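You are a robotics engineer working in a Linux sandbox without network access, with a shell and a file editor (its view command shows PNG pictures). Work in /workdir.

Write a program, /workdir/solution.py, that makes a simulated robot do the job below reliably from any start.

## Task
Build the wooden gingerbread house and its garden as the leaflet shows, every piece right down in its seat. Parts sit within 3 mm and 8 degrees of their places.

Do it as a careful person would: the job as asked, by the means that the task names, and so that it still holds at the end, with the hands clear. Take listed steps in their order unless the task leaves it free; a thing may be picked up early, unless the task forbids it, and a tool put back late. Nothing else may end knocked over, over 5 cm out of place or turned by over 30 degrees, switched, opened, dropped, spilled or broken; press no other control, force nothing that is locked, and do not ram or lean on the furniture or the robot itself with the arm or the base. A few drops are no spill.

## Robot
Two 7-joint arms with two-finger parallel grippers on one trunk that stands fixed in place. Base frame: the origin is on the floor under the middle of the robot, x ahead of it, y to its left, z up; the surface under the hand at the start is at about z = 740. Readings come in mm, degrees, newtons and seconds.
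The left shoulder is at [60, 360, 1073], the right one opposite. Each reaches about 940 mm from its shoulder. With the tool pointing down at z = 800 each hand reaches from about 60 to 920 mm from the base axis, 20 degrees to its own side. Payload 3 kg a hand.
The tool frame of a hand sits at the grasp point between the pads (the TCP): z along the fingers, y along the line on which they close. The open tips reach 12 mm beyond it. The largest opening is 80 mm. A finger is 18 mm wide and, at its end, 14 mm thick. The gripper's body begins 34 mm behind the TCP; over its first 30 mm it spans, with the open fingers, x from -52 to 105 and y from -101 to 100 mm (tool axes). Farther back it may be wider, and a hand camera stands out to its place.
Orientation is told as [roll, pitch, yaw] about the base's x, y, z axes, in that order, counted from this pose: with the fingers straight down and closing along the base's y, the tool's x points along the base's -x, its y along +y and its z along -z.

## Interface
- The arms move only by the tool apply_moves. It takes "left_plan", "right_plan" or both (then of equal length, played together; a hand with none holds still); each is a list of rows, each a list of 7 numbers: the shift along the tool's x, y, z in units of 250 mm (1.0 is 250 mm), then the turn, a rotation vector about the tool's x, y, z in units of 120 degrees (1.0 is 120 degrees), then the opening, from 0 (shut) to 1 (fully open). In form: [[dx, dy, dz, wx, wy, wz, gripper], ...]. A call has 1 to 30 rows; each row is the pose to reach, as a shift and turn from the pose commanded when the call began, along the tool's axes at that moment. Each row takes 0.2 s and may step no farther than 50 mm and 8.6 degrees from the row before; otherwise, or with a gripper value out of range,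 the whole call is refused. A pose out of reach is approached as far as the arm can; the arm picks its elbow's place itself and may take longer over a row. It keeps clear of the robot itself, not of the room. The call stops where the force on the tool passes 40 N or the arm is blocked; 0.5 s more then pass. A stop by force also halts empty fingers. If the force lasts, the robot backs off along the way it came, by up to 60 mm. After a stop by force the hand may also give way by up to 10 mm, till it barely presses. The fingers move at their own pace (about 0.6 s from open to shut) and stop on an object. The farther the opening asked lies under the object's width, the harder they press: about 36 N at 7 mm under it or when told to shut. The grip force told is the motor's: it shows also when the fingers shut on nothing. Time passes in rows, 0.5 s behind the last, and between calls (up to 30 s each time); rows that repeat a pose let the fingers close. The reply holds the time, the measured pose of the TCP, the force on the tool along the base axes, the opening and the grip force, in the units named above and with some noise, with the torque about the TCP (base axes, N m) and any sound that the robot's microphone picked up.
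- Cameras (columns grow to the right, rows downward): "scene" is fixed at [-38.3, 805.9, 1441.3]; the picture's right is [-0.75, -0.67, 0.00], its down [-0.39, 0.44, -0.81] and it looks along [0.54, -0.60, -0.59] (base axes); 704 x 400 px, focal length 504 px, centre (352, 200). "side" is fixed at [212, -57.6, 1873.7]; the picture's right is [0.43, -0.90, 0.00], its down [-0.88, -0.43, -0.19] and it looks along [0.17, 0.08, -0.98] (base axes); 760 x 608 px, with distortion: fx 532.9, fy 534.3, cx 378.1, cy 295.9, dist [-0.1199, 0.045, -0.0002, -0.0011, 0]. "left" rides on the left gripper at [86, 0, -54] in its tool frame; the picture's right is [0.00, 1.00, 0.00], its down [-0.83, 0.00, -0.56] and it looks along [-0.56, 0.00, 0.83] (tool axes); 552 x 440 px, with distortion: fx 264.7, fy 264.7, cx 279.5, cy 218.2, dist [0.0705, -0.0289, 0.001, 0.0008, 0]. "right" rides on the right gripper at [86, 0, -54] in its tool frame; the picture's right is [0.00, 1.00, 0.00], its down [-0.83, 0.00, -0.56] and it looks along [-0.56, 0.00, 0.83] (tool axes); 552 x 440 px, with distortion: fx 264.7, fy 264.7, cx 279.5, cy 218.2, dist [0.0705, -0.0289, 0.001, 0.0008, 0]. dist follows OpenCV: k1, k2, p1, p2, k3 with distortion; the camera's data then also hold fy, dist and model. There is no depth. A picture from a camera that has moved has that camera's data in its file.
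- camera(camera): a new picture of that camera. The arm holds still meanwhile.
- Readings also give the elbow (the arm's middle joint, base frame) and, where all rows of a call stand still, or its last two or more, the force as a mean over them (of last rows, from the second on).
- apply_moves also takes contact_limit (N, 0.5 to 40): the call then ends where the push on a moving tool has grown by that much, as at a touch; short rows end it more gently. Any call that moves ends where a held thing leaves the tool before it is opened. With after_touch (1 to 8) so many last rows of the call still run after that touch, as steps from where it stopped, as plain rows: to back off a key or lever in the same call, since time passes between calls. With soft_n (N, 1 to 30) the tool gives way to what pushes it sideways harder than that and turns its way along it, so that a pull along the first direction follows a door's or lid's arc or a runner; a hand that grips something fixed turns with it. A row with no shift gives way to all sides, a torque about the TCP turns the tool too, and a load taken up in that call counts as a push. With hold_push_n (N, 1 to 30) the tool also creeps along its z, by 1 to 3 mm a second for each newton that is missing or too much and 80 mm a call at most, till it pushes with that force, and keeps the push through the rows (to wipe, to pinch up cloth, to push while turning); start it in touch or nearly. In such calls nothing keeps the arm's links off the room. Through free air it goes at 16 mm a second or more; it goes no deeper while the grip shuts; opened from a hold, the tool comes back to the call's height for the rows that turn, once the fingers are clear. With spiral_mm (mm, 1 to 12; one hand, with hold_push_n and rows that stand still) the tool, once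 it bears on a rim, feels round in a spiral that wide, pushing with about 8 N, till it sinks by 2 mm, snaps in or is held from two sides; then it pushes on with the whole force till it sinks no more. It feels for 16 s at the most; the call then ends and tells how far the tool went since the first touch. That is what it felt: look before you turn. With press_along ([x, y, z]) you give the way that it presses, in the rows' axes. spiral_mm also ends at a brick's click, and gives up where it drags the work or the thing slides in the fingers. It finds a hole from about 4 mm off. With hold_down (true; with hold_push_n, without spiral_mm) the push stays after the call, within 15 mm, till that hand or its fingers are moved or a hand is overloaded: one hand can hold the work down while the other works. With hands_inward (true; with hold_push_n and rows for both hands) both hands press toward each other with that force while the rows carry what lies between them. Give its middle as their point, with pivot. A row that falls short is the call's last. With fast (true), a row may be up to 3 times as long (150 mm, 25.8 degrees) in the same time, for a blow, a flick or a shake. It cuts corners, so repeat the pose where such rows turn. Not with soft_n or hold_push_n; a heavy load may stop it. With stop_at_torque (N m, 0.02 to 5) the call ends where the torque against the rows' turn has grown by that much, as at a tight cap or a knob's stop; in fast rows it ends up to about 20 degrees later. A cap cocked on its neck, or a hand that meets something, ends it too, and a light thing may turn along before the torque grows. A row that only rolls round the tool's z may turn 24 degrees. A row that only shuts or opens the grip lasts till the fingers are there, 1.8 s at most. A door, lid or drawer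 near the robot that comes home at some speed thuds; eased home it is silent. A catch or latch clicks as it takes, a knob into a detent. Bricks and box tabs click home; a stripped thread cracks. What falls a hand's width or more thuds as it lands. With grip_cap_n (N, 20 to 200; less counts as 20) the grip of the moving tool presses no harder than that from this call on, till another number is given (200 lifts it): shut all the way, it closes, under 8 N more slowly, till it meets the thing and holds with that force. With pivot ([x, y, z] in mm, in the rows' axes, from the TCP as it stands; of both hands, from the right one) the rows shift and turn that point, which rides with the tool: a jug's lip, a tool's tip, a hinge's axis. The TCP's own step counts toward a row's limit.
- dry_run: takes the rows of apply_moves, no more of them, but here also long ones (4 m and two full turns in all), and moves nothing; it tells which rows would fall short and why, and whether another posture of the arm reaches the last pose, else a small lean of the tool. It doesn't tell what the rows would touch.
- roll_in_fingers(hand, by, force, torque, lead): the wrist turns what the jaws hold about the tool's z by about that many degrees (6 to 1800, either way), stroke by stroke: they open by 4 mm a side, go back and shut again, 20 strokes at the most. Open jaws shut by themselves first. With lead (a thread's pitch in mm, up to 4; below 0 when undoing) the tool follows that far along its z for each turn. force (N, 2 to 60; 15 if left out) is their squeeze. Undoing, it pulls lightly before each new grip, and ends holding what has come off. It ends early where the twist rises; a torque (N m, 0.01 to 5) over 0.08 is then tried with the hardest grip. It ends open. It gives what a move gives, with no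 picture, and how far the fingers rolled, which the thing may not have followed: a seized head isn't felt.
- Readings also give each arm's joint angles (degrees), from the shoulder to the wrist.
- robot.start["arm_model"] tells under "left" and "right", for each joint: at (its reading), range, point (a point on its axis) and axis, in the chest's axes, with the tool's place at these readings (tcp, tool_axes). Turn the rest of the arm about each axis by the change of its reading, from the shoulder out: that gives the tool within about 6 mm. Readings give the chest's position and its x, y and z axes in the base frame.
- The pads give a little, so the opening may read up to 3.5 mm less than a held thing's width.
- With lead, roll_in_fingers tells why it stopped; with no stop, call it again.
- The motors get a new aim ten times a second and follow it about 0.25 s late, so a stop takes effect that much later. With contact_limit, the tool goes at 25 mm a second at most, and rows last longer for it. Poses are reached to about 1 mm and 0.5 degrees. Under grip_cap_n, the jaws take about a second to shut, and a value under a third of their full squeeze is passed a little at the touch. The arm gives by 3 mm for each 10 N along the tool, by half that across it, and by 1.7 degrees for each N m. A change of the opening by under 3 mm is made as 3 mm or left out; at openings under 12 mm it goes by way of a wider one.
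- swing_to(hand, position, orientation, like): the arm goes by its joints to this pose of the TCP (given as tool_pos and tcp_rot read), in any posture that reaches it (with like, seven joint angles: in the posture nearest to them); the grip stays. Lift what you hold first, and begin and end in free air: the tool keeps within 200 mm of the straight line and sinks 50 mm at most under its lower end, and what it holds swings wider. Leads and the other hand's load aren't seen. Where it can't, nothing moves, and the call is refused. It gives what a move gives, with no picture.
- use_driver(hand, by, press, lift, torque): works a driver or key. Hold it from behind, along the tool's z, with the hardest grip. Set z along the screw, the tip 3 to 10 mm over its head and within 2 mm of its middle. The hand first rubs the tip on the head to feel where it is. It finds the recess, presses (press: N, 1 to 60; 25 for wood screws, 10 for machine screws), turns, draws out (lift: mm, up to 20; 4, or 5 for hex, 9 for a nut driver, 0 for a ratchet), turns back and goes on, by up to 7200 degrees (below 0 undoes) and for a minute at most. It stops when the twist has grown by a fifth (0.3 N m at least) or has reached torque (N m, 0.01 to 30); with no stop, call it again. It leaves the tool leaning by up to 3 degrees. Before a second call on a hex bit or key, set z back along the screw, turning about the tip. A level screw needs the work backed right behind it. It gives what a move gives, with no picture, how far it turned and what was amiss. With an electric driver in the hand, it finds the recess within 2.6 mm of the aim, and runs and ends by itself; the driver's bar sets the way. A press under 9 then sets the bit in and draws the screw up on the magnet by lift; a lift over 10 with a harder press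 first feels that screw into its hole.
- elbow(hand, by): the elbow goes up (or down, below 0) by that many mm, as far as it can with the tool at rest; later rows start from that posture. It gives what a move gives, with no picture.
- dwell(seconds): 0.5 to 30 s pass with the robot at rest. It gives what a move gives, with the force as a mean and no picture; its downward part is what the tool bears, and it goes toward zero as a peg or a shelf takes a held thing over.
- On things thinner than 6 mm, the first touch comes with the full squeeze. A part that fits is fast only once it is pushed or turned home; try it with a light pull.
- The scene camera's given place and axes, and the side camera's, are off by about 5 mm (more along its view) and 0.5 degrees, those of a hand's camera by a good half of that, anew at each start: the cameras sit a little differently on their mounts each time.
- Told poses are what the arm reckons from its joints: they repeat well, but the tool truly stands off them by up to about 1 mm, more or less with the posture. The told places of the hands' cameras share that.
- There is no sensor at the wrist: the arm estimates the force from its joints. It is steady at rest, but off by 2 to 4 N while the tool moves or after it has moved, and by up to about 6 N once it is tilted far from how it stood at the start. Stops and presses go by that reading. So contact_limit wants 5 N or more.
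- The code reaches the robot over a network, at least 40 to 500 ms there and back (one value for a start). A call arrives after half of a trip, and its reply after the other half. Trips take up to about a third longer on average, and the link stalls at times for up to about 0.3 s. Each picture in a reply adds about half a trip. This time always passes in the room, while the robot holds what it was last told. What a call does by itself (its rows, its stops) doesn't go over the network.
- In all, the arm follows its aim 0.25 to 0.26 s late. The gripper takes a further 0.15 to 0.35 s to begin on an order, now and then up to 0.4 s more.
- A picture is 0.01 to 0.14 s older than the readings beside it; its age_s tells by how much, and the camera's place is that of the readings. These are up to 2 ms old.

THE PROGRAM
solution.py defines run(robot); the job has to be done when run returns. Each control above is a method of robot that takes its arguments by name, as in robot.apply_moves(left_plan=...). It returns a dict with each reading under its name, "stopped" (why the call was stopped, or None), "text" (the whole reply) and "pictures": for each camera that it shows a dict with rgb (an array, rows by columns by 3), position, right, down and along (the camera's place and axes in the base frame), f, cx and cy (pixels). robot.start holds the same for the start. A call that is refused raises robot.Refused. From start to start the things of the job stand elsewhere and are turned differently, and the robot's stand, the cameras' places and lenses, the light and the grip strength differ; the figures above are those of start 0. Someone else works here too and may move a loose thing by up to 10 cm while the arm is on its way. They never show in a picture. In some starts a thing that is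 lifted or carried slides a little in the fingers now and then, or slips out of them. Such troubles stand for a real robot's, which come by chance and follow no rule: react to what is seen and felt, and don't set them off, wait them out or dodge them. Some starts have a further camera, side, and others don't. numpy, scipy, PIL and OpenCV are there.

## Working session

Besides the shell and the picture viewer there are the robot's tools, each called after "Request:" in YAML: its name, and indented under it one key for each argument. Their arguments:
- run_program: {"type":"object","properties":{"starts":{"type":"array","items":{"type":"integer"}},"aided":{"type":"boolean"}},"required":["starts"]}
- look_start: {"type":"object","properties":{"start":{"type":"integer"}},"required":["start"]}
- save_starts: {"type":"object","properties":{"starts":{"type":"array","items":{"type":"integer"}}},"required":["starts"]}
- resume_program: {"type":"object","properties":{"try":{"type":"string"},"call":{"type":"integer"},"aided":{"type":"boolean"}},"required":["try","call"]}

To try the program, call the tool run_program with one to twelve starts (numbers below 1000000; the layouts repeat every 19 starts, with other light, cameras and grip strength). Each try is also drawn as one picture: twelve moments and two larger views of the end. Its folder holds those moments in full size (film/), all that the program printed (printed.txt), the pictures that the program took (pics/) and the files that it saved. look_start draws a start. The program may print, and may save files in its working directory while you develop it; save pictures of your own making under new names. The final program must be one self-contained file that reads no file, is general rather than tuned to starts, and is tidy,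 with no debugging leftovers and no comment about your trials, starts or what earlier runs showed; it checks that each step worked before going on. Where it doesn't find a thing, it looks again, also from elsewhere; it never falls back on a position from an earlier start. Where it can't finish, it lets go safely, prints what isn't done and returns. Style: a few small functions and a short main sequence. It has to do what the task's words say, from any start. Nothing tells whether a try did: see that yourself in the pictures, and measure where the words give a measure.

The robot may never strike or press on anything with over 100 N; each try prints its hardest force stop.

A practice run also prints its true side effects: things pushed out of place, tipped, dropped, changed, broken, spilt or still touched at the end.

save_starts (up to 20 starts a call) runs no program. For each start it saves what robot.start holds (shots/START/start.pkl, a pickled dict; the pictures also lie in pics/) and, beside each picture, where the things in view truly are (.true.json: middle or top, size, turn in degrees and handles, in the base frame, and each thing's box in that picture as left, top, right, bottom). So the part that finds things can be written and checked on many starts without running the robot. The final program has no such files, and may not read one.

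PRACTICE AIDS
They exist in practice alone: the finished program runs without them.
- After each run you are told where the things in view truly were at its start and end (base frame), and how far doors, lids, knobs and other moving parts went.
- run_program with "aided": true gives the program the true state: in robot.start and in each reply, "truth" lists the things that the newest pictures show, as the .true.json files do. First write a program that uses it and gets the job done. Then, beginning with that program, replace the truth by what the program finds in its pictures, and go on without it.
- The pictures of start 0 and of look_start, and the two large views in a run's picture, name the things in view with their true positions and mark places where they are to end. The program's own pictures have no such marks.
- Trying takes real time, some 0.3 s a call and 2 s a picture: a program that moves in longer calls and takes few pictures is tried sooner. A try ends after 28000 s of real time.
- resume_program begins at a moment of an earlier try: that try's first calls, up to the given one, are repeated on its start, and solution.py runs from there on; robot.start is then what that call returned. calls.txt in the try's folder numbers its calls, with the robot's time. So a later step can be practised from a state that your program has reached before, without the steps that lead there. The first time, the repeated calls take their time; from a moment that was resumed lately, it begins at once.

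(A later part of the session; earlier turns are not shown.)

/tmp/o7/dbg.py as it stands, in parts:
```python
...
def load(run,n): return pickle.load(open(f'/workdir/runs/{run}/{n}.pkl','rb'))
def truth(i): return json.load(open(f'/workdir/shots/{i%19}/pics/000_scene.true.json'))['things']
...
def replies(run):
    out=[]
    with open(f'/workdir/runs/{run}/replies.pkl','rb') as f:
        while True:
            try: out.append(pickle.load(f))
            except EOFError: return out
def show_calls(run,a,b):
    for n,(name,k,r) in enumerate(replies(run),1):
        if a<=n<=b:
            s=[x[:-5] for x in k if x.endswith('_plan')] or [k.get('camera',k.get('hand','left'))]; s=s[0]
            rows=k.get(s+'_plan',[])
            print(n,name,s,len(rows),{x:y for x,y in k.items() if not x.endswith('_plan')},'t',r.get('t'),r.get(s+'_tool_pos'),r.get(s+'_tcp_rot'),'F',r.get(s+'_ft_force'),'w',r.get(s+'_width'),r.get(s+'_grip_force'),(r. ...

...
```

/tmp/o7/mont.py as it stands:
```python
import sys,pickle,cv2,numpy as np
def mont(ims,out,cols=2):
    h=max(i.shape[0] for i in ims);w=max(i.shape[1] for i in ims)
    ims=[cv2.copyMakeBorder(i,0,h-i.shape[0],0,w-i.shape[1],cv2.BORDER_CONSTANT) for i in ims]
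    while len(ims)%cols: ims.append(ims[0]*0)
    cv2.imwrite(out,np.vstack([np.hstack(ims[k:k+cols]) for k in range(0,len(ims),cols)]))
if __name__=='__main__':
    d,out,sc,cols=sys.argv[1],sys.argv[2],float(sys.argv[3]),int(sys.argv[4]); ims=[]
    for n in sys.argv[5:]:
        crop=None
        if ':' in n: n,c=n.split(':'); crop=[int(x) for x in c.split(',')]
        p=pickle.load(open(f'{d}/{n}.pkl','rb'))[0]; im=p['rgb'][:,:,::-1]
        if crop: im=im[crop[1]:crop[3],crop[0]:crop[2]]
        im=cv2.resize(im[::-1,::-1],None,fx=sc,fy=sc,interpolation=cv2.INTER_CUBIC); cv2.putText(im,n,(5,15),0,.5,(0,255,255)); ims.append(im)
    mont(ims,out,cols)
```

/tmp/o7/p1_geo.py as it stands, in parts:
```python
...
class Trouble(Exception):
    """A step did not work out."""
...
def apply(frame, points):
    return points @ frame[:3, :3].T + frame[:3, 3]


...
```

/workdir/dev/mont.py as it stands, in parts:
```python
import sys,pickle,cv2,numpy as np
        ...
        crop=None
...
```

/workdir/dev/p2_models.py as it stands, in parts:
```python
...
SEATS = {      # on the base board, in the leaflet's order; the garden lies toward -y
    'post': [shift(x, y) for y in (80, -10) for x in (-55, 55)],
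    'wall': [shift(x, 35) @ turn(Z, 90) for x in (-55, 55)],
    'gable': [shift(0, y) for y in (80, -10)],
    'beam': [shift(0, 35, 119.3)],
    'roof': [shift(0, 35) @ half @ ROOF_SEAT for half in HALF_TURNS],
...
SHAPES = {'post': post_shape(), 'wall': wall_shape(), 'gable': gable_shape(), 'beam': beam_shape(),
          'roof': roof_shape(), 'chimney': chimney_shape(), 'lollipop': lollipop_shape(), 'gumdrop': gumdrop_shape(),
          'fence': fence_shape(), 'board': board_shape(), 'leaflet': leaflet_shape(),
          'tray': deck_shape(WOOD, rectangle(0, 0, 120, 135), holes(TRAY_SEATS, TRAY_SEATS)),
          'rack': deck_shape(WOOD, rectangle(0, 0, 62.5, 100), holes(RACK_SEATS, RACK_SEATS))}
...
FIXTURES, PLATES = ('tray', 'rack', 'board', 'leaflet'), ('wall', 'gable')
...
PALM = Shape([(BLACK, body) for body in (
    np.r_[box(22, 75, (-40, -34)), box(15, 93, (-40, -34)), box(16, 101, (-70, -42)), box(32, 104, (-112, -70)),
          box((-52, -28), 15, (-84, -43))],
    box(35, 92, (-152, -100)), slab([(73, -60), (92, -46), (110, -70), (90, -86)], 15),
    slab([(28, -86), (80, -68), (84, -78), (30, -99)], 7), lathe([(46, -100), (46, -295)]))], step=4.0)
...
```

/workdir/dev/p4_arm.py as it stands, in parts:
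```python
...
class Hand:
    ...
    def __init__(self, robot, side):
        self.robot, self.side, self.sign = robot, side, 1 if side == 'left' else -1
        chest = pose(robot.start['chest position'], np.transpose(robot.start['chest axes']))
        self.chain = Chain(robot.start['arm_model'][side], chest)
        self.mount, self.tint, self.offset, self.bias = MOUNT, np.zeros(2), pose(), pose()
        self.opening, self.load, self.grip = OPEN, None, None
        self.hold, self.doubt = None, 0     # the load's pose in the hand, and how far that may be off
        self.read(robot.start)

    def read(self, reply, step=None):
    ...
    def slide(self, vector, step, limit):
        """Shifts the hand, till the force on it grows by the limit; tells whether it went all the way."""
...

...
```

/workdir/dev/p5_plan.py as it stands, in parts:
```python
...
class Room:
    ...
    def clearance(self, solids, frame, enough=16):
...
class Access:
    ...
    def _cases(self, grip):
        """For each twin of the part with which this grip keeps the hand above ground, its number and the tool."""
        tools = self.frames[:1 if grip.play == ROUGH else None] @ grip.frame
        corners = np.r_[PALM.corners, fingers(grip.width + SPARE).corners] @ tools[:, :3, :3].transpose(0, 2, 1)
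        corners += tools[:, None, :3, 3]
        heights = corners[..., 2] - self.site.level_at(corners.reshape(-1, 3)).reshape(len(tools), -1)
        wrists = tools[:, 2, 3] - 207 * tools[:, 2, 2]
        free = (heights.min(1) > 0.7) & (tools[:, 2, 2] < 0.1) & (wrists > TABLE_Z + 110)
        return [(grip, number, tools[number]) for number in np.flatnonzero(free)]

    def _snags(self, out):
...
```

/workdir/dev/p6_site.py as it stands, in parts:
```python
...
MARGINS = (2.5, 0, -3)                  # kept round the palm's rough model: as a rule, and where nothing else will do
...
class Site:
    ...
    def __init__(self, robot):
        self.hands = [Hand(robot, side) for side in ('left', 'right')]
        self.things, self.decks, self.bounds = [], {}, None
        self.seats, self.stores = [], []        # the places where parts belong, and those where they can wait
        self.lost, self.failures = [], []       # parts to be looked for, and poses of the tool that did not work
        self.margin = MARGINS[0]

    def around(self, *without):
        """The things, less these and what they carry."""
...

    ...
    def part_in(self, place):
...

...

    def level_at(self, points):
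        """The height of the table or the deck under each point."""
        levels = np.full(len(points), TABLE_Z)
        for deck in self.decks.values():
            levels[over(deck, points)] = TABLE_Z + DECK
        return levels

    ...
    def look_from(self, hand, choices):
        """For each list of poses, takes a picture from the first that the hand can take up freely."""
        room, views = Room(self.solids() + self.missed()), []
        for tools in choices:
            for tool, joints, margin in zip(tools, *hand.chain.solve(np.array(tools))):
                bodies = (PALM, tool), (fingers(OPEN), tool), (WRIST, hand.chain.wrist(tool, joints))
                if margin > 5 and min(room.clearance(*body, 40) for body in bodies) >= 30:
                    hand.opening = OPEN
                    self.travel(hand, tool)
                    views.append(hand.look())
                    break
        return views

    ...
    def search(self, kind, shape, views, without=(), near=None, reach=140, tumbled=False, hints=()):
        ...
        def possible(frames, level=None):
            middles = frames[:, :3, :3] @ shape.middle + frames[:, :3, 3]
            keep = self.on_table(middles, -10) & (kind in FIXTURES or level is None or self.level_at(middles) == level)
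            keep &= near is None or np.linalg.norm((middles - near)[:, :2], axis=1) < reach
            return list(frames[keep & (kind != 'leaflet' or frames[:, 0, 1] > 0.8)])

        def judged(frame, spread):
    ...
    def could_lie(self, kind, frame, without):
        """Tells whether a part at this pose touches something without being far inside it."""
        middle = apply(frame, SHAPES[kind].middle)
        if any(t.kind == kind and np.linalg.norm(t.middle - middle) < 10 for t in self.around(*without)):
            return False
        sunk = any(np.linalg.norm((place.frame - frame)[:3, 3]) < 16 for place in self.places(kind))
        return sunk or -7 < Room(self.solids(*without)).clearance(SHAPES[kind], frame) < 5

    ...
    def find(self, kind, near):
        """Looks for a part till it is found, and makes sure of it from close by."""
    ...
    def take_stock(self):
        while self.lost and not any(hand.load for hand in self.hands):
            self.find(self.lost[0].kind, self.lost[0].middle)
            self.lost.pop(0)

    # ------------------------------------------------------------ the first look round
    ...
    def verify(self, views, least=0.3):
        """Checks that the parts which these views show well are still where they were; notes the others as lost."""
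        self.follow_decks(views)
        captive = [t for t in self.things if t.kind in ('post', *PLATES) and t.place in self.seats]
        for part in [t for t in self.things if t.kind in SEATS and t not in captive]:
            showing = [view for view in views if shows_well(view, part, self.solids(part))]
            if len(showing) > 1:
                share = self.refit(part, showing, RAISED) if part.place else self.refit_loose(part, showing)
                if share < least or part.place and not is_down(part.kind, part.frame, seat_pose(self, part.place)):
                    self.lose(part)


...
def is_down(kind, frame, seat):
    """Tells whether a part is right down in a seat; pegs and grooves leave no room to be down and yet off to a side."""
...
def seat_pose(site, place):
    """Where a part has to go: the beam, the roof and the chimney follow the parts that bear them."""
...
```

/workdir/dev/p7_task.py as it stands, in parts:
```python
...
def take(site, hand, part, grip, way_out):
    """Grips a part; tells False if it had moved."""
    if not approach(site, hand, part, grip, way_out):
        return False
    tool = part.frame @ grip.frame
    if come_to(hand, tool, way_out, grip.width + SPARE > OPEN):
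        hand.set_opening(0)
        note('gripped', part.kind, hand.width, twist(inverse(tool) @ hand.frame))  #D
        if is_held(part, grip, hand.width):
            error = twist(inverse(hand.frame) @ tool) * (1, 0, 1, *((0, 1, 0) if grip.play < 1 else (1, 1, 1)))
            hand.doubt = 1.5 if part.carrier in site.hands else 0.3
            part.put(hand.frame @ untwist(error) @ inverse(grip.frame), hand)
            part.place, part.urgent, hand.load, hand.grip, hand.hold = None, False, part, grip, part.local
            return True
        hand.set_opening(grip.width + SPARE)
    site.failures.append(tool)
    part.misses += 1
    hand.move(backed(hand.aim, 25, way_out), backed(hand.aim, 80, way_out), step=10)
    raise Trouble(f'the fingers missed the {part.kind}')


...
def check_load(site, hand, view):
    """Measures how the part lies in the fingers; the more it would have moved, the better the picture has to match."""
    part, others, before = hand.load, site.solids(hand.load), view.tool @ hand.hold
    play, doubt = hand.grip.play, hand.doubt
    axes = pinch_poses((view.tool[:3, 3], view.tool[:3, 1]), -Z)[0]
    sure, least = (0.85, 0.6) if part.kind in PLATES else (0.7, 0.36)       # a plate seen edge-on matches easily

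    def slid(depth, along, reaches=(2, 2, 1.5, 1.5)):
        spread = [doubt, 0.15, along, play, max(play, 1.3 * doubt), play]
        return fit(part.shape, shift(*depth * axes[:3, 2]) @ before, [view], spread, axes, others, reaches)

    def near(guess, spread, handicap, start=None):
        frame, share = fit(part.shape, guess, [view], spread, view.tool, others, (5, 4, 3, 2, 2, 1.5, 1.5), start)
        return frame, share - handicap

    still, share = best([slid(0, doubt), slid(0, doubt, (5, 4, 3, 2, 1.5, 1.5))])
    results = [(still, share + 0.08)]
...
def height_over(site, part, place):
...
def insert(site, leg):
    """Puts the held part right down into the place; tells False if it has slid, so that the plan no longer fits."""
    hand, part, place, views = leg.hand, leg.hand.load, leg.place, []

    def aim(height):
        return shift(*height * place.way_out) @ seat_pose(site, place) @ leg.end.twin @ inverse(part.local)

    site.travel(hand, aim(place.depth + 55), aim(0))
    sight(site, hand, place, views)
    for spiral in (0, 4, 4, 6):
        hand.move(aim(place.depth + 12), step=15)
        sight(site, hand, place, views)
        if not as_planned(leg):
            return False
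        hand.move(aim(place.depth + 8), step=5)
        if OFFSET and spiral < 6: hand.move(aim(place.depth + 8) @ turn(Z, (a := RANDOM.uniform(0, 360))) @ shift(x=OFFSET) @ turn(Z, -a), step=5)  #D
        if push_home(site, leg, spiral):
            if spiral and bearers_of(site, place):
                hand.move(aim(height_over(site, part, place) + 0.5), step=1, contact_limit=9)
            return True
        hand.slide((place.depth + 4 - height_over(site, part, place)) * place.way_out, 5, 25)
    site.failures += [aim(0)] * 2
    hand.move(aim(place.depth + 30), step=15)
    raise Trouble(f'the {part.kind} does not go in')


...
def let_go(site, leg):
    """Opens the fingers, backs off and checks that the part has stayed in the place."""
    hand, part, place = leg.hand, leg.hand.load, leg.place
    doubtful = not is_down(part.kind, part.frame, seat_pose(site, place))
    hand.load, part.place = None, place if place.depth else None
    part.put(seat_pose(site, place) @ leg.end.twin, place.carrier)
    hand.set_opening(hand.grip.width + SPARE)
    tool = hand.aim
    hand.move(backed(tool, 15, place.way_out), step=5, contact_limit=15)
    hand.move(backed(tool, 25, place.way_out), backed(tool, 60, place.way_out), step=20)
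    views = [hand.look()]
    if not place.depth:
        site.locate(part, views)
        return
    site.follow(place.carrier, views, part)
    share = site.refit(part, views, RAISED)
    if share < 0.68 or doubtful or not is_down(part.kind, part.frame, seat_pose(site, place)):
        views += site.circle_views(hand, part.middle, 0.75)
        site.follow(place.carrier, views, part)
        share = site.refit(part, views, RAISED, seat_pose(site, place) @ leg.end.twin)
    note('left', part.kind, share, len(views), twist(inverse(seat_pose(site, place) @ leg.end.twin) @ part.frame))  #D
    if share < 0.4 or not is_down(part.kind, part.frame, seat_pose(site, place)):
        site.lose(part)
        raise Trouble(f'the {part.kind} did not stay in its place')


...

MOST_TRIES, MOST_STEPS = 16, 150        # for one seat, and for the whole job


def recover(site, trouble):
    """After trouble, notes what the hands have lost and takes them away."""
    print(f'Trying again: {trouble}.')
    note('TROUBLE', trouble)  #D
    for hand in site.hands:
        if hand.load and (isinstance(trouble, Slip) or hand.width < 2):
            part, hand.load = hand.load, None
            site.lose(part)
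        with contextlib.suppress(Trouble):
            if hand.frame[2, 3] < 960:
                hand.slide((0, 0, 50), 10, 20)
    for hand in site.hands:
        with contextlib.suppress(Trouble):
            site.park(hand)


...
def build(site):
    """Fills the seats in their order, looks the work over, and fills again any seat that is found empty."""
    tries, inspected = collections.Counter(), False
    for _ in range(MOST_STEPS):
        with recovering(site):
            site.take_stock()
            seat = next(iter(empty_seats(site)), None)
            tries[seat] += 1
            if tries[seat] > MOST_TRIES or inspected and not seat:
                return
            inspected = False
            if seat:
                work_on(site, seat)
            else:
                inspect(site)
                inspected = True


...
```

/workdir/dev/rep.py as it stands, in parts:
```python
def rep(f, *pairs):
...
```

```bash
cd /workdir/dev; cat > t75.py <<'EOF'
from dbg import *
def stream(run):
    with open(f'/workdir/runs/{run}/replies.pkl','rb') as f:
        while True:
            try: yield pickle.load(f)
            except EOFError: return
run=sys.argv[1]; prev={}
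for n,(name,k,r) in enumerate(stream(run),1):
    if name=='apply_moves':
        s='left' if 'left_plan' in k else 'right'
        if 'passed its limit' in (r.get('stopped') or ''):
            p=prev.get(s); print(n,s,len(k[s+'_plan']),r['stopped'][11:18],'from',p and p[0],p and p[1],'at',r[s+'_tool_pos'],r[s+'_tcp_rot'],'w',r[s+'_width'],'elbow',r[s+'_elbow'],[l for l in r['text'].split('\n') if 'stop' in l or 'leant' in l][0][60:260] if n<1700 else '')
        prev[s]=r[s+'_tool_pos'],r[s+'_tcp_rot']
EOF
python t75.py 035_start54 | cut -c1-420 | head -24; python t75.py 035_start39; python - <<'EOF'
from dbg import *
show_calls('035_start39',650,659)
EOF
grep -E "LEG gumdrop" ../runs/035_start39/log.txt
```

```text
1558 left 22 row 19  from [401.4, 540.1, 1078.6] [-0.2, -0.4, -0.3] at [859.1, 464.0, 944.1] [7.7, 19.0, -99.9] w 79.9 elbow [353.0, 387.8, 1215.0] 
1559 left 5 row 1 ( from [859.1, 464.0, 944.1] [7.7, 19.0, -99.9] at [858.9, 464.2, 944.5] [7.8, 19.0, -99.9] w 79.9 elbow [353.2, 388.0, 1215.9] 
1658 right 22 row 21  from [475.6, -520.3, 1048.1] [0.1, 21.9, -0.1] at [864.8, -527.7, 937.9] [-8.3, 20.4, 109.4] w 79.7 elbow [349.9, -431.1, 1206.1] 
1792 right 22 row 20  from [565.9, -460.7, 1048.9] [-0.3, 22.1, -0.4] at [859.4, -545.4, 940.8] [-6.7, 16.5, 104.1] w 79.7 elbow [352.1, -447.0, 1190.0] 
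1917 right 22 row 20  from [566.6, -459.9, 1048.4] [0.1, 22.1, -0.1] at [858.5, -536.9, 939.7] [-5.8, 16.6, 104.9] w 79.7 elbow [352.0, -448.0, 1189.9] 
2118 left 22 row 21  from [400.5, 540.9, 1080.8] [-0.5, -0.1, 0.2] at [862.9, 357.9, 936.5] [4.9, 21.7, -111.5] w 79.9 elbow [356.0, 350.1, 1211.9] 
2469 left 22 row 19  from [401.4, 540.6, 1079.9] [0.1, 0.1, 0.0] at [857.7, 389.6, 944.8] [6.6, 17.7, -99.7] w 79.9 elbow [354.9, 367.0, 1214.0] 
2758 right 22 row 21  from [566.6, -460.5, 1047.7] [0.2, 22.1, -0.1] at [863.9, -557.0, 938.4] [-7.6, 19.3, 109.3] w 79.7 elbow [350.0, -452.0, 1192.1] 
2872 left 22 row 19  from [401.2, 539.8, 1079.6] [-0.1, 0.0, 0.0] at [860.0, 468.6, 951.7] [8.5, 19.8, -99.0] w 79.9 elbow [352.0, 382.1, 1218.0] 
2897 left 22 row 21  from [400.1, 538.8, 1081.0] [0.0, 0.0, 0.1] at [861.0, 342.5, 935.8] [4.8, 21.5, -109.2] w 79.9 elbow [356.1, 340.0, 1208.9] 
2922 left 22 row 21  from [399.1, 535.7, 1081.5] [0.2, 0.3, 0.3] at [860.8, 337.1, 941.0] [5.7, 21.0, -107.2] w 79.9 elbow [354.9, 339.0, 1211.1] 
2947 left 22 row 21  from [400.0, 537.2, 1084.3] [0.1, 0.2, 0.4] at [861.3, 342.8, 936.7] [6.0, 21.1, -107.8] w 79.9 elbow [355.0, 342.1, 1213.0] 
3058 left 22 row 20  from [401.0, 539.6, 1080.2] [0.1, -0.2, 0.0] at [860.6, 437.3, 952.4] [6.6, 21.2, -104.9] w 79.9 elbow [351.0, 369.1, 1221.1] 
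3114 left 22 row 22  from [494.5, -18.6, 962.7] [-0.3, 9.8, -0.3] at [862.8, 208.4, 975.2] [8.3, 16.7, -108.0] w 79.9 elbow [359.0, 301.0, 1190.0] 
3290 left 22 row 20  from [400.2, 540.2, 1080.4] [0.1, -0.2, 0.0] at [859.2, 353.0, 940.9] [5.8, 19.8, -104.9] w 79.9 elbow [355.9, 350.0, 1210.8] 
3315 left 22 row 22  from [400.0, 539.2, 1080.7] [-0.3, 0.3, 0.1] at [869.5, 314.4, 927.3] [2.4, 23.7, -121.7] w 79.9 elbow [360.0, 334.1, 1200.2] 
3340 left 22 row 21  from [398.7, 537.4, 1081.0] [-0.1, 0.1, 0.2] at [862.5, 333.2, 935.2] [5.4, 22.2, -111.7] w 79.9 elbow [355.0, 339.9, 1211.0] 
3441 left 22 row 19  from [400.9, 539.8, 1080.2] [-0.2, -0.1, -0.1] at [858.8, 463.5, 944.2] [7.4, 20.5, -100.2] w 79.9 elbow [353.1, 378.2, 1215.9] 
3575 left 22 row 20  from [400.6, 539.9, 1079.8] [-0.1, -0.1, -0.1] at [859.2, 467.1, 943.8] [6.7, 20.0, -102.3] w 79.9 elbow [354.2, 383.9, 1214.0] 
3600 left 22 row 20  from [400.1, 539.5, 1081.4] [0.1, 0.2, 0.2] at [860.1, 335.4, 942.3] [5.3, 20.9, -106.8] w 79.9 elbow [356.1, 338.1, 1210.0] 
3724 right 22 row 20  from [565.9, -460.7, 1048.0] [-0.1, 22.2, 0.0] at [859.1, -543.8, 940.3] [-4.5, 18.5, 107.4] w 79.7 elbow [354.8, -435.1, 1192.0] 
3850 left 22 row 20  from [400.6, 539.3, 1080.3] [0.0, -0.1, 0.3] at [858.7, 448.7, 943.8] [6.9, 19.0, -100.7] w 79.9 elbow [353.9, 381.1, 1215.1] 
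3981 right 22 row 19  from [565.4, -460.4, 1048.5] [0.0, 22.0, -0.4] at [856.6, -558.7, 941.7] [-6.4, 14.2, 97.7] w 79.7 elbow [356.0, -450.2, 1178.2] 
4006 left 22 row 20  from [401.1, 539.6, 1079.7] [0.1, -0.1, 0.2] at [859.2, 366.1, 940.0] [6.2, 19.8, -103.3] w 79.9 elbow [355.1, 351.2, 1213.2] 
656 right 2 row 1 ( from [462.2, -177.4, 772.5] [-0.1, -17.5, 136.4] at [462.3, -177.4, 772.4] [-0.1, -17.5, 136.4] w 25.6 elbow [273.0, -382.0, 1319.0] 
650 camera right 0 {'camera': 'right'} t None None None F None w None None 
651 apply_moves right 2 {} t 1013.6 [461.9, -176.8, 793.2] [-0.2, -17.4, 136.4] F [0.0, -0.4, 1.1] w 16.4 36.8 
652 apply_moves right 2 {'contact_limit': 9} t 1014.7 [462.0, -176.9, 787.9] [-0.2, -17.5, 136.4] F [-0.5, -0.2, 0.8] w 16.4 37.3 
653 apply_moves right 7 {'contact_limit': 9} t 1016.9 [462.1, -177.1, 779.2] [-0.2, -17.5, 136.4] F [0.2, -0.7, 1.0] w 16.4 37.4 
654 apply_moves right 1 {'contact_limit': 9} t 1017.8 [461.9, -177.0, 776.2] [-0.2, -17.5, 136.4] F [-0.3, -1.0, 1.2] w 16.4 37.4 
655 apply_moves right 9 {'contact_limit': 9} t 1019.7 [462.2, -177.4, 772.5] [-0.1, -17.5, 136.4] F [-0.8, -1.3, 0.5] w 16.8 36.8 stopped in row 6 (right hand): the force on the tool changed by as muc
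656 apply_moves right 2 {} t 1021.0 [462.3, -177.4, 772.4] [-0.1, -17.5, 136.4] F [-0.6, -0.5, 0.0] w 25.6 0.1 stopped in row 1 (right hand): the force on the tool passed its limit 
657 apply_moves right 3 {'contact_limit': 15} t 1022.4 [462.2, -177.3, 787.9] [-0.2, -17.5, 136.4] F [-0.3, -0.6, -0.6] w 25.6 0.0 
658 apply_moves right 3 {} t 1023.7 [461.6, -177.6, 832.0] [-0.2, -17.5, 136.4] F [0.0, -0.5, 0.4] w 25.6 0.0 
659 camera right 0 {'camera': 'right'} t None None None F None w None None 
804s c526 p98 LEG gumdrop left 9.4 18 0.25 [  0.     0.    16.68   0.   -37.     0.  ] goal 
864s c569 p107 LEG gumdrop left 9.3 18 0.25 [  0.     0.    16.68   0.   -37.     0.  ] goal 
916s c598 p112 LEG gumdrop left 2.1 18 0.25 [  0.     0.    15.96   0.   -20.     0.  ] goal 
986s c630 p117 LEG gumdrop right 9.2 18 0.25 [  0.     0.    15.96   0.   -20.     0.  ] hole 
1037s c664 p122 LEG gumdrop left 3.6 18 0.25 [  0.     0.    15.96   0.   -20.     0.  ] goal 
```

```bash
cd /workdir/dev; cat > t76.py <<'EOF'
from dbg import *
import glob
for run in sorted(glob.glob('../runs/02[5-9]*')+glob.glob('../runs/030*')+glob.glob('../runs/035*')):
    fs=sorted(glob.glob(run+'/state*.pkl'))
    if not fs: continue
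    st=pickle.load(open(fs[0],'rb')); i=int(run.split('start')[1])
    n=st['n'][0]; th=st['things'][:n]; P=np.array([l[:3,3] for k,l,c,d,p in th if c is None and k in SEATS] or [[0,0,0]])
    lf=[l for k,l,c,d,p in th if k=='leaflet'][0]; t=truth(i); Q=np.array([x['centre'] for x in t])
    print(run[8:],i%19,st['bounds'].round().ravel(),'leaflet x',apply(lf,SHAPES['leaflet'].corners)[:,0].max().round(),'loose maxx',P[:,0].max().round(),'maxr',np.hypot(*P[:,:2].T).max().round(),'truth maxx',Q[:,0].max().round(),np.hypot(*Q[:,:2].T).max().round())
EOF
python t76.py
```

```text
025_start10 10 [ 303. -512.  974.  667.] leaflet x 927.0 loose maxx 507.0 maxr 696.0 truth maxx 651.0 716.0
026_start22 3 [ 403. -665. 1054.  521.] leaflet x 1061.0 loose maxx 789.0 maxr 899.0 truth maxx 747.0 911.0
026_start24 5 [ 254. -460.  936.  721.] leaflet x 918.0 loose maxx 618.0 maxr 760.0 truth maxx 637.0 759.0
026_start25 6 [ 305. -663.  973.  523.] leaflet x 961.0 loose maxx 721.0 maxr 799.0 truth maxx 706.0 744.0
026_start26 7 [ 402. -613. 1065.  569.] leaflet x 1044.0 loose maxx 856.0 maxr 946.0 truth maxx 856.0 946.0
027_start27 8 [ 355. -560. 1013.  620.] leaflet x 968.0 loose maxx 624.0 maxr 793.0 truth maxx 756.0 824.0
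027_start28 9 [ 402. -514. 1062.  672.] leaflet x 1015.0 loose maxx 811.0 maxr 856.0 truth maxx 774.0 857.0
027_start29 10 [ 300. -512.  975.  671.] leaflet x 927.0 loose maxx 507.0 maxr 697.0 truth maxx 651.0 716.0
027_start30 11 [ 354. -462. 1025.  720.] leaflet x 1012.0 loose maxx 759.0 maxr 767.0 truth maxx 704.0 806.0
028_start31 12 [ 351. -512. 1016.  671.] leaflet x 973.0 loose maxx 718.0 maxr 816.0 truth maxx 719.0 817.0
028_start32 13 [ 405. -561. 1061.  620.] leaflet x 1064.0 loose maxx 807.0 maxr 831.0 truth maxx 806.0 834.0
028_start33 14 [ 455. -662. 1070.  520.] leaflet x 1126.0 loose maxx 934.0 maxr 998.0 truth maxx 843.0 873.0
028_start34 15 [ 352. -561. 1019.  621.] leaflet x 998.0 loose maxx 462.0 maxr 624.0 truth maxx 715.0 775.0
029_start31 12 [ 351. -512. 1016.  671.] leaflet x 973.0 loose maxx 614.0 maxr 741.0 truth maxx 719.0 817.0
030_start35 16 [ 254. -612.  938.  569.] leaflet x 884.0 loose maxx 671.0 maxr 754.0 truth maxx 670.0 753.0
030_start36 17 [ 404. -609. 1066.  572.] leaflet x 1047.0 loose maxx 841.0 maxr 928.0 truth maxx 794.0 846.0
030_start37 18 [ 402. -511. 1056.  671.] leaflet x 1051.0 loose maxx 780.0 maxr 815.0 truth maxx 801.0 890.0
030_start50 12 [ 353. -512. 1015.  670.] leaflet x 974.0 loose maxx 719.0 maxr 816.0 truth maxx 719.0 817.0
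035_start38 0 [ 304. -510.  972.  672.] leaflet x 960.0 loose maxx 696.0 maxr 801.0 truth maxx 695.0 800.0
035_start39 1 [ 402. -559. 1055.  623.] leaflet x 1075.0 loose maxx 861.0 maxr 900.0 truth maxx 764.0 829.0
035_start54 16 [ 251. -613.  935.  573.] leaflet x 882.0 loose maxx 668.0 maxr 752.0 truth maxx 670.0 753.0
035_start55 17 [ 404. -611. 1036.  571.] leaflet x 1045.0 loose maxx 838.0 maxr 925.0 truth maxx 794.0 846.0
```

```bash
cd /workdir/dev; cat > ed3.py <<'EOF'
from rep import rep
rep('p4_arm.py',
'''        self.hold, self.doubt = None, 0     # the load's pose in the hand, and how far that may be off
''','''        self.hold, self.doubt = None, 0     # the load's pose in the hand, and how far that may be off
        self.pressed = False                # whether the load has been pressed against something
''')
rep('p5_plan.py',
'''        return [(grip, number, tools[number]) for number in np.flatnonzero(free)]
''','''        free &= self.site.short_of_back(corners, -15).all(1)
        return [(grip, number, tools[number]) for number in np.flatnonzero(free)]
''')
rep('p6_site.py',
'''        self.things, self.decks, self.bounds = [], {}, None
''','''        self.things, self.decks, self.bounds = [], {}, np.inf * np.array([(-1, -1), (1, 1)])
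''',
'''        self.margin = MARGINS[0]
''','''        self.margin, self.troubles = MARGINS[0], 0
''',
'''    def level_at(self, points):
''','''    def short_of_back(self, points, border):
        """Tells which points keep this far from the table's back edge, behind which a wall may stand."""
        return points[..., 0] < self.bounds[1, 0] - border

    def level_at(self, points):
''',
'''                if margin > 5 and min(room.clearance(*body, 40) for body in bodies) >= 30:
''','''                if margin > 5 and self.short_of_back(apply(tool, PALM.corners), 40).all() \\
                        and min(room.clearance(*body, 40) for body in bodies) >= 30:
''',
'''        if any(t.kind == kind and np.linalg.norm(t.middle - middle) < 10 for t in self.around(*without)):
            return False
''','''        known = any(t.kind == kind and np.linalg.norm(t.middle - middle) < 10 for t in self.around(*without))
        if known or not self.short_of_back(middle, 45):
            return False
''',
'''            keep &= near is None or np.linalg.norm((middles - near)[:, :2], axis=1) < reach
''','''            keep &= near is None or np.linalg.norm((middles - near)[:, :2], axis=1) < reach
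            keep &= kind in FIXTURES or self.short_of_back(middles, 45)
''',
'''            self.find(self.lost[0].kind, self.lost[0].middle)
            self.lost.pop(0)
''','''            found = self.find(self.lost[0].kind, self.lost[0].middle)
            part = self.lost.pop(0)
            if not found:
                raise Trouble(f'a {part.kind} is not to be found')
''',
'''        captive = [t for t in self.things if t.kind in ('post', *PLATES) and t.place in self.seats]
        for part in [t for t in self.things if t.kind in SEATS and t not in captive]:
''','''        walled = all(self.part_in(seat) for seat in self.seats if seat.kind in PLATES)
        captive = [t for t in self.things if t.place in self.seats and (t.kind in PLATES or t.kind == 'post' and walled)]
        for part in [t for t in self.things if t.kind in SEATS and t not in captive]:
''')
rep('p7_task.py',
'''            hand.doubt = 1.5 if part.carrier in site.hands else 0.3
''','''            hand.doubt, hand.pressed = 1.5 if part.carrier in site.hands else 0.3, False
''',
'''    sure, least = (0.85, 0.6) if part.kind in PLATES else (0.7, 0.36)       # a plate seen edge-on matches easily
''','''    sure, least = (0.85, 0.6) if part.kind in PLATES else (0.7, 0.36)       # a plate seen edge-on matches easily
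    if max(play, doubt) < 1 and not hand.pressed:                           # left alone, a part only slides down
        sure -= 0.22
''',
'''        hand.slide((place.depth + 4 - height_over(site, part, place)) * place.way_out, 5, 25)
''','''        hand.pressed = True
        hand.slide((place.depth + 4 - height_over(site, part, place)) * place.way_out, 5, 25)
''',
'''    if share < 0.4 or not is_down(part.kind, part.frame, seat_pose(site, place)):
''','''    if share < 0.6 or not is_down(part.kind, part.frame, seat_pose(site, place)):
''',
'''MOST_TRIES, MOST_STEPS = 16, 150        # for one seat, and for the whole job
''','''MOST_TRIES, MOST_TROUBLES = 16, 12      # for one seat, and in the whole job
''',
'''    print(f'Trying again: {trouble}.')
''','''    print(f'Trouble: {trouble}.')
    site.troubles += 1
''',
'''    for _ in range(MOST_STEPS):
''','''    while site.troubles < MOST_TROUBLES:
''')
EOF
python ed3.py; ./build.sh; sed -n '/^def clear_ahead/,/^def finish/p' p7_task.py; awk 'length>120 && !/#D$/{print FILENAME": "FNR}' p*.py
```

```text
2390 ../solution.py
def clear_ahead(site):
    """Stands those small parts in the tray that would be hemmed in by the house."""
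    with recovering(site):
        site.take_stock()
    for part in [t for t in site.things if t.kind in ('chimney', 'gumdrop')]:
        for _ in range(4 if gets_hemmed_in(site, part) else 0):
            stores = [store for store in spare_holes(site, part.kind) if store.carrier is site.decks['tray']]
            if stores and part in site.things and not part.place:
                dump_state(site)  #D
                with recovering(site):
                    carry_out(site, *next_leg(site, stores[0], [part]))


def empty_seats(site):
    return [seat for seat in site.seats if not site.part_in(seat)]


def inspect(site):
    """Looks the house and the garden over from all sides."""
    board = site.decks['board']
    views = sum((site.circle_views(hand, board.middle + 50 * Z, 1.1) for hand in site.hands), [])
    site.verify(views, 0.55)


def build(site):
    """Fills the seats in their order, looks the work over, and fills again any seat that is found empty."""
    tries, inspected = collections.Counter(), False
    while site.troubles < MOST_TROUBLES:
        with recovering(site):
            site.take_stock()
            seat = next(iter(empty_seats(site)), None)
            tries[seat] += 1
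            if tries[seat] > MOST_TRIES or inspected and not seat:
                return
            inspected = False
            if seat:
                work_on(site, seat)
            else:
                inspect(site)
                inspected = True


def report(site):
    missing = [seat.kind for seat in empty_seats(site)] if site.seats else ['everything']
    print(f'Not done. Still to be seated: {", ".join(missing)}.' if missing else 'The house and its garden are built.')


def finish(site):
p6_site.py: 373
```

```bash
cd /workdir/dev; ls; cat build.sh; wc -l p*.py; awk 'length>120{print FILENAME": "FNR": "length}' p*.py
```

```text
ba0.py
bench.py
br.sh
brief.py
build.sh
cal0.pkl
cal0.py
cal1.pkl
cal2.pkl
chk.py
d_debug.py
dbg.py
e_hook.py
e_probe.py
ed3.py
fin.py
lg.sh
lib0.py
meas.py
mkbench.py
mont.py
multi.sh
old1
old2
old3
old4
old5
old6
old7
old8
old9
ov2.py
ovs.py
p1_geo.py
p2_models.py
p3_vision.py
p4_arm.py
p5_plan.py
p6_site.py
p7_task.py
rep.py
seg.sh
t1.py
t10.py
t11.py
t12.py
t13.py
t14.py
t15.py
t16.py
t17.py
t18.py
t19.py
t2.py
t20.py
t21.py
t22.py
t23.py
t24.py
t25.py
t26.py
t27.py
t28.py
t29.py
t3.py
t30.py
t31.py
t32.py
t33.py
t34.py
t35.py
t36.py
t37.py
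t38.py
t39.py
t4.py
t40.py
t41.py
t42.py
t43.py
t44.py
t45.py
t46.py
t47.py
t48.py
t49.py
t5.py
t50.py
t51.py
t52.py
t53.py
t54.py
t55.py
t56.py
t57.py
t58.py
t59.py
t6.py
t60.py
t61.py
t62.py
t63.py
t64.py
t65.py
t66.py
t67.py
t68.py
t69.py
t7.py
t70.py
t71.py
t72.py
t73.py
t74.py
t75.py
t76.py
t8.py
t9.py
tri.py
x_cal.py
x_reach.py
#!/bin/bash
# ./build.sh -> debug build; ./build.sh final -> tidy build
cd /workdir/dev
if [ "$1" = final ]; then cat p[1-9]_*.py | grep -v '#D$' > ../solution.py; else cat p[1-9]_*.py d_debug.py > ../solution.py; fi
if [ "$1" = resume ]; then echo "RESUME = '$(base64 -w0 ../runs/$2/state$(printf %04d $3).pkl)'" >> ../solution.py; fi
python -c "import ast;ast.parse(open('../solution.py').read())"; wc -l ../solution.py
   220 p1_geo.py
   160 p2_models.py
   353 p3_vision.py
   185 p4_arm.py
   499 p5_plan.py
   435 p6_site.py
   450 p7_task.py
  2302 total
p6_site.py: 175: 207
p6_site.py: 299: 131
p6_site.py: 306: 141
p6_site.py: 328: 135
p6_site.py: 373: 121
p7_task.py: 127: 206
p7_task.py: 181: 139
p7_task.py: 210: 150
p7_task.py: 258: 254
```

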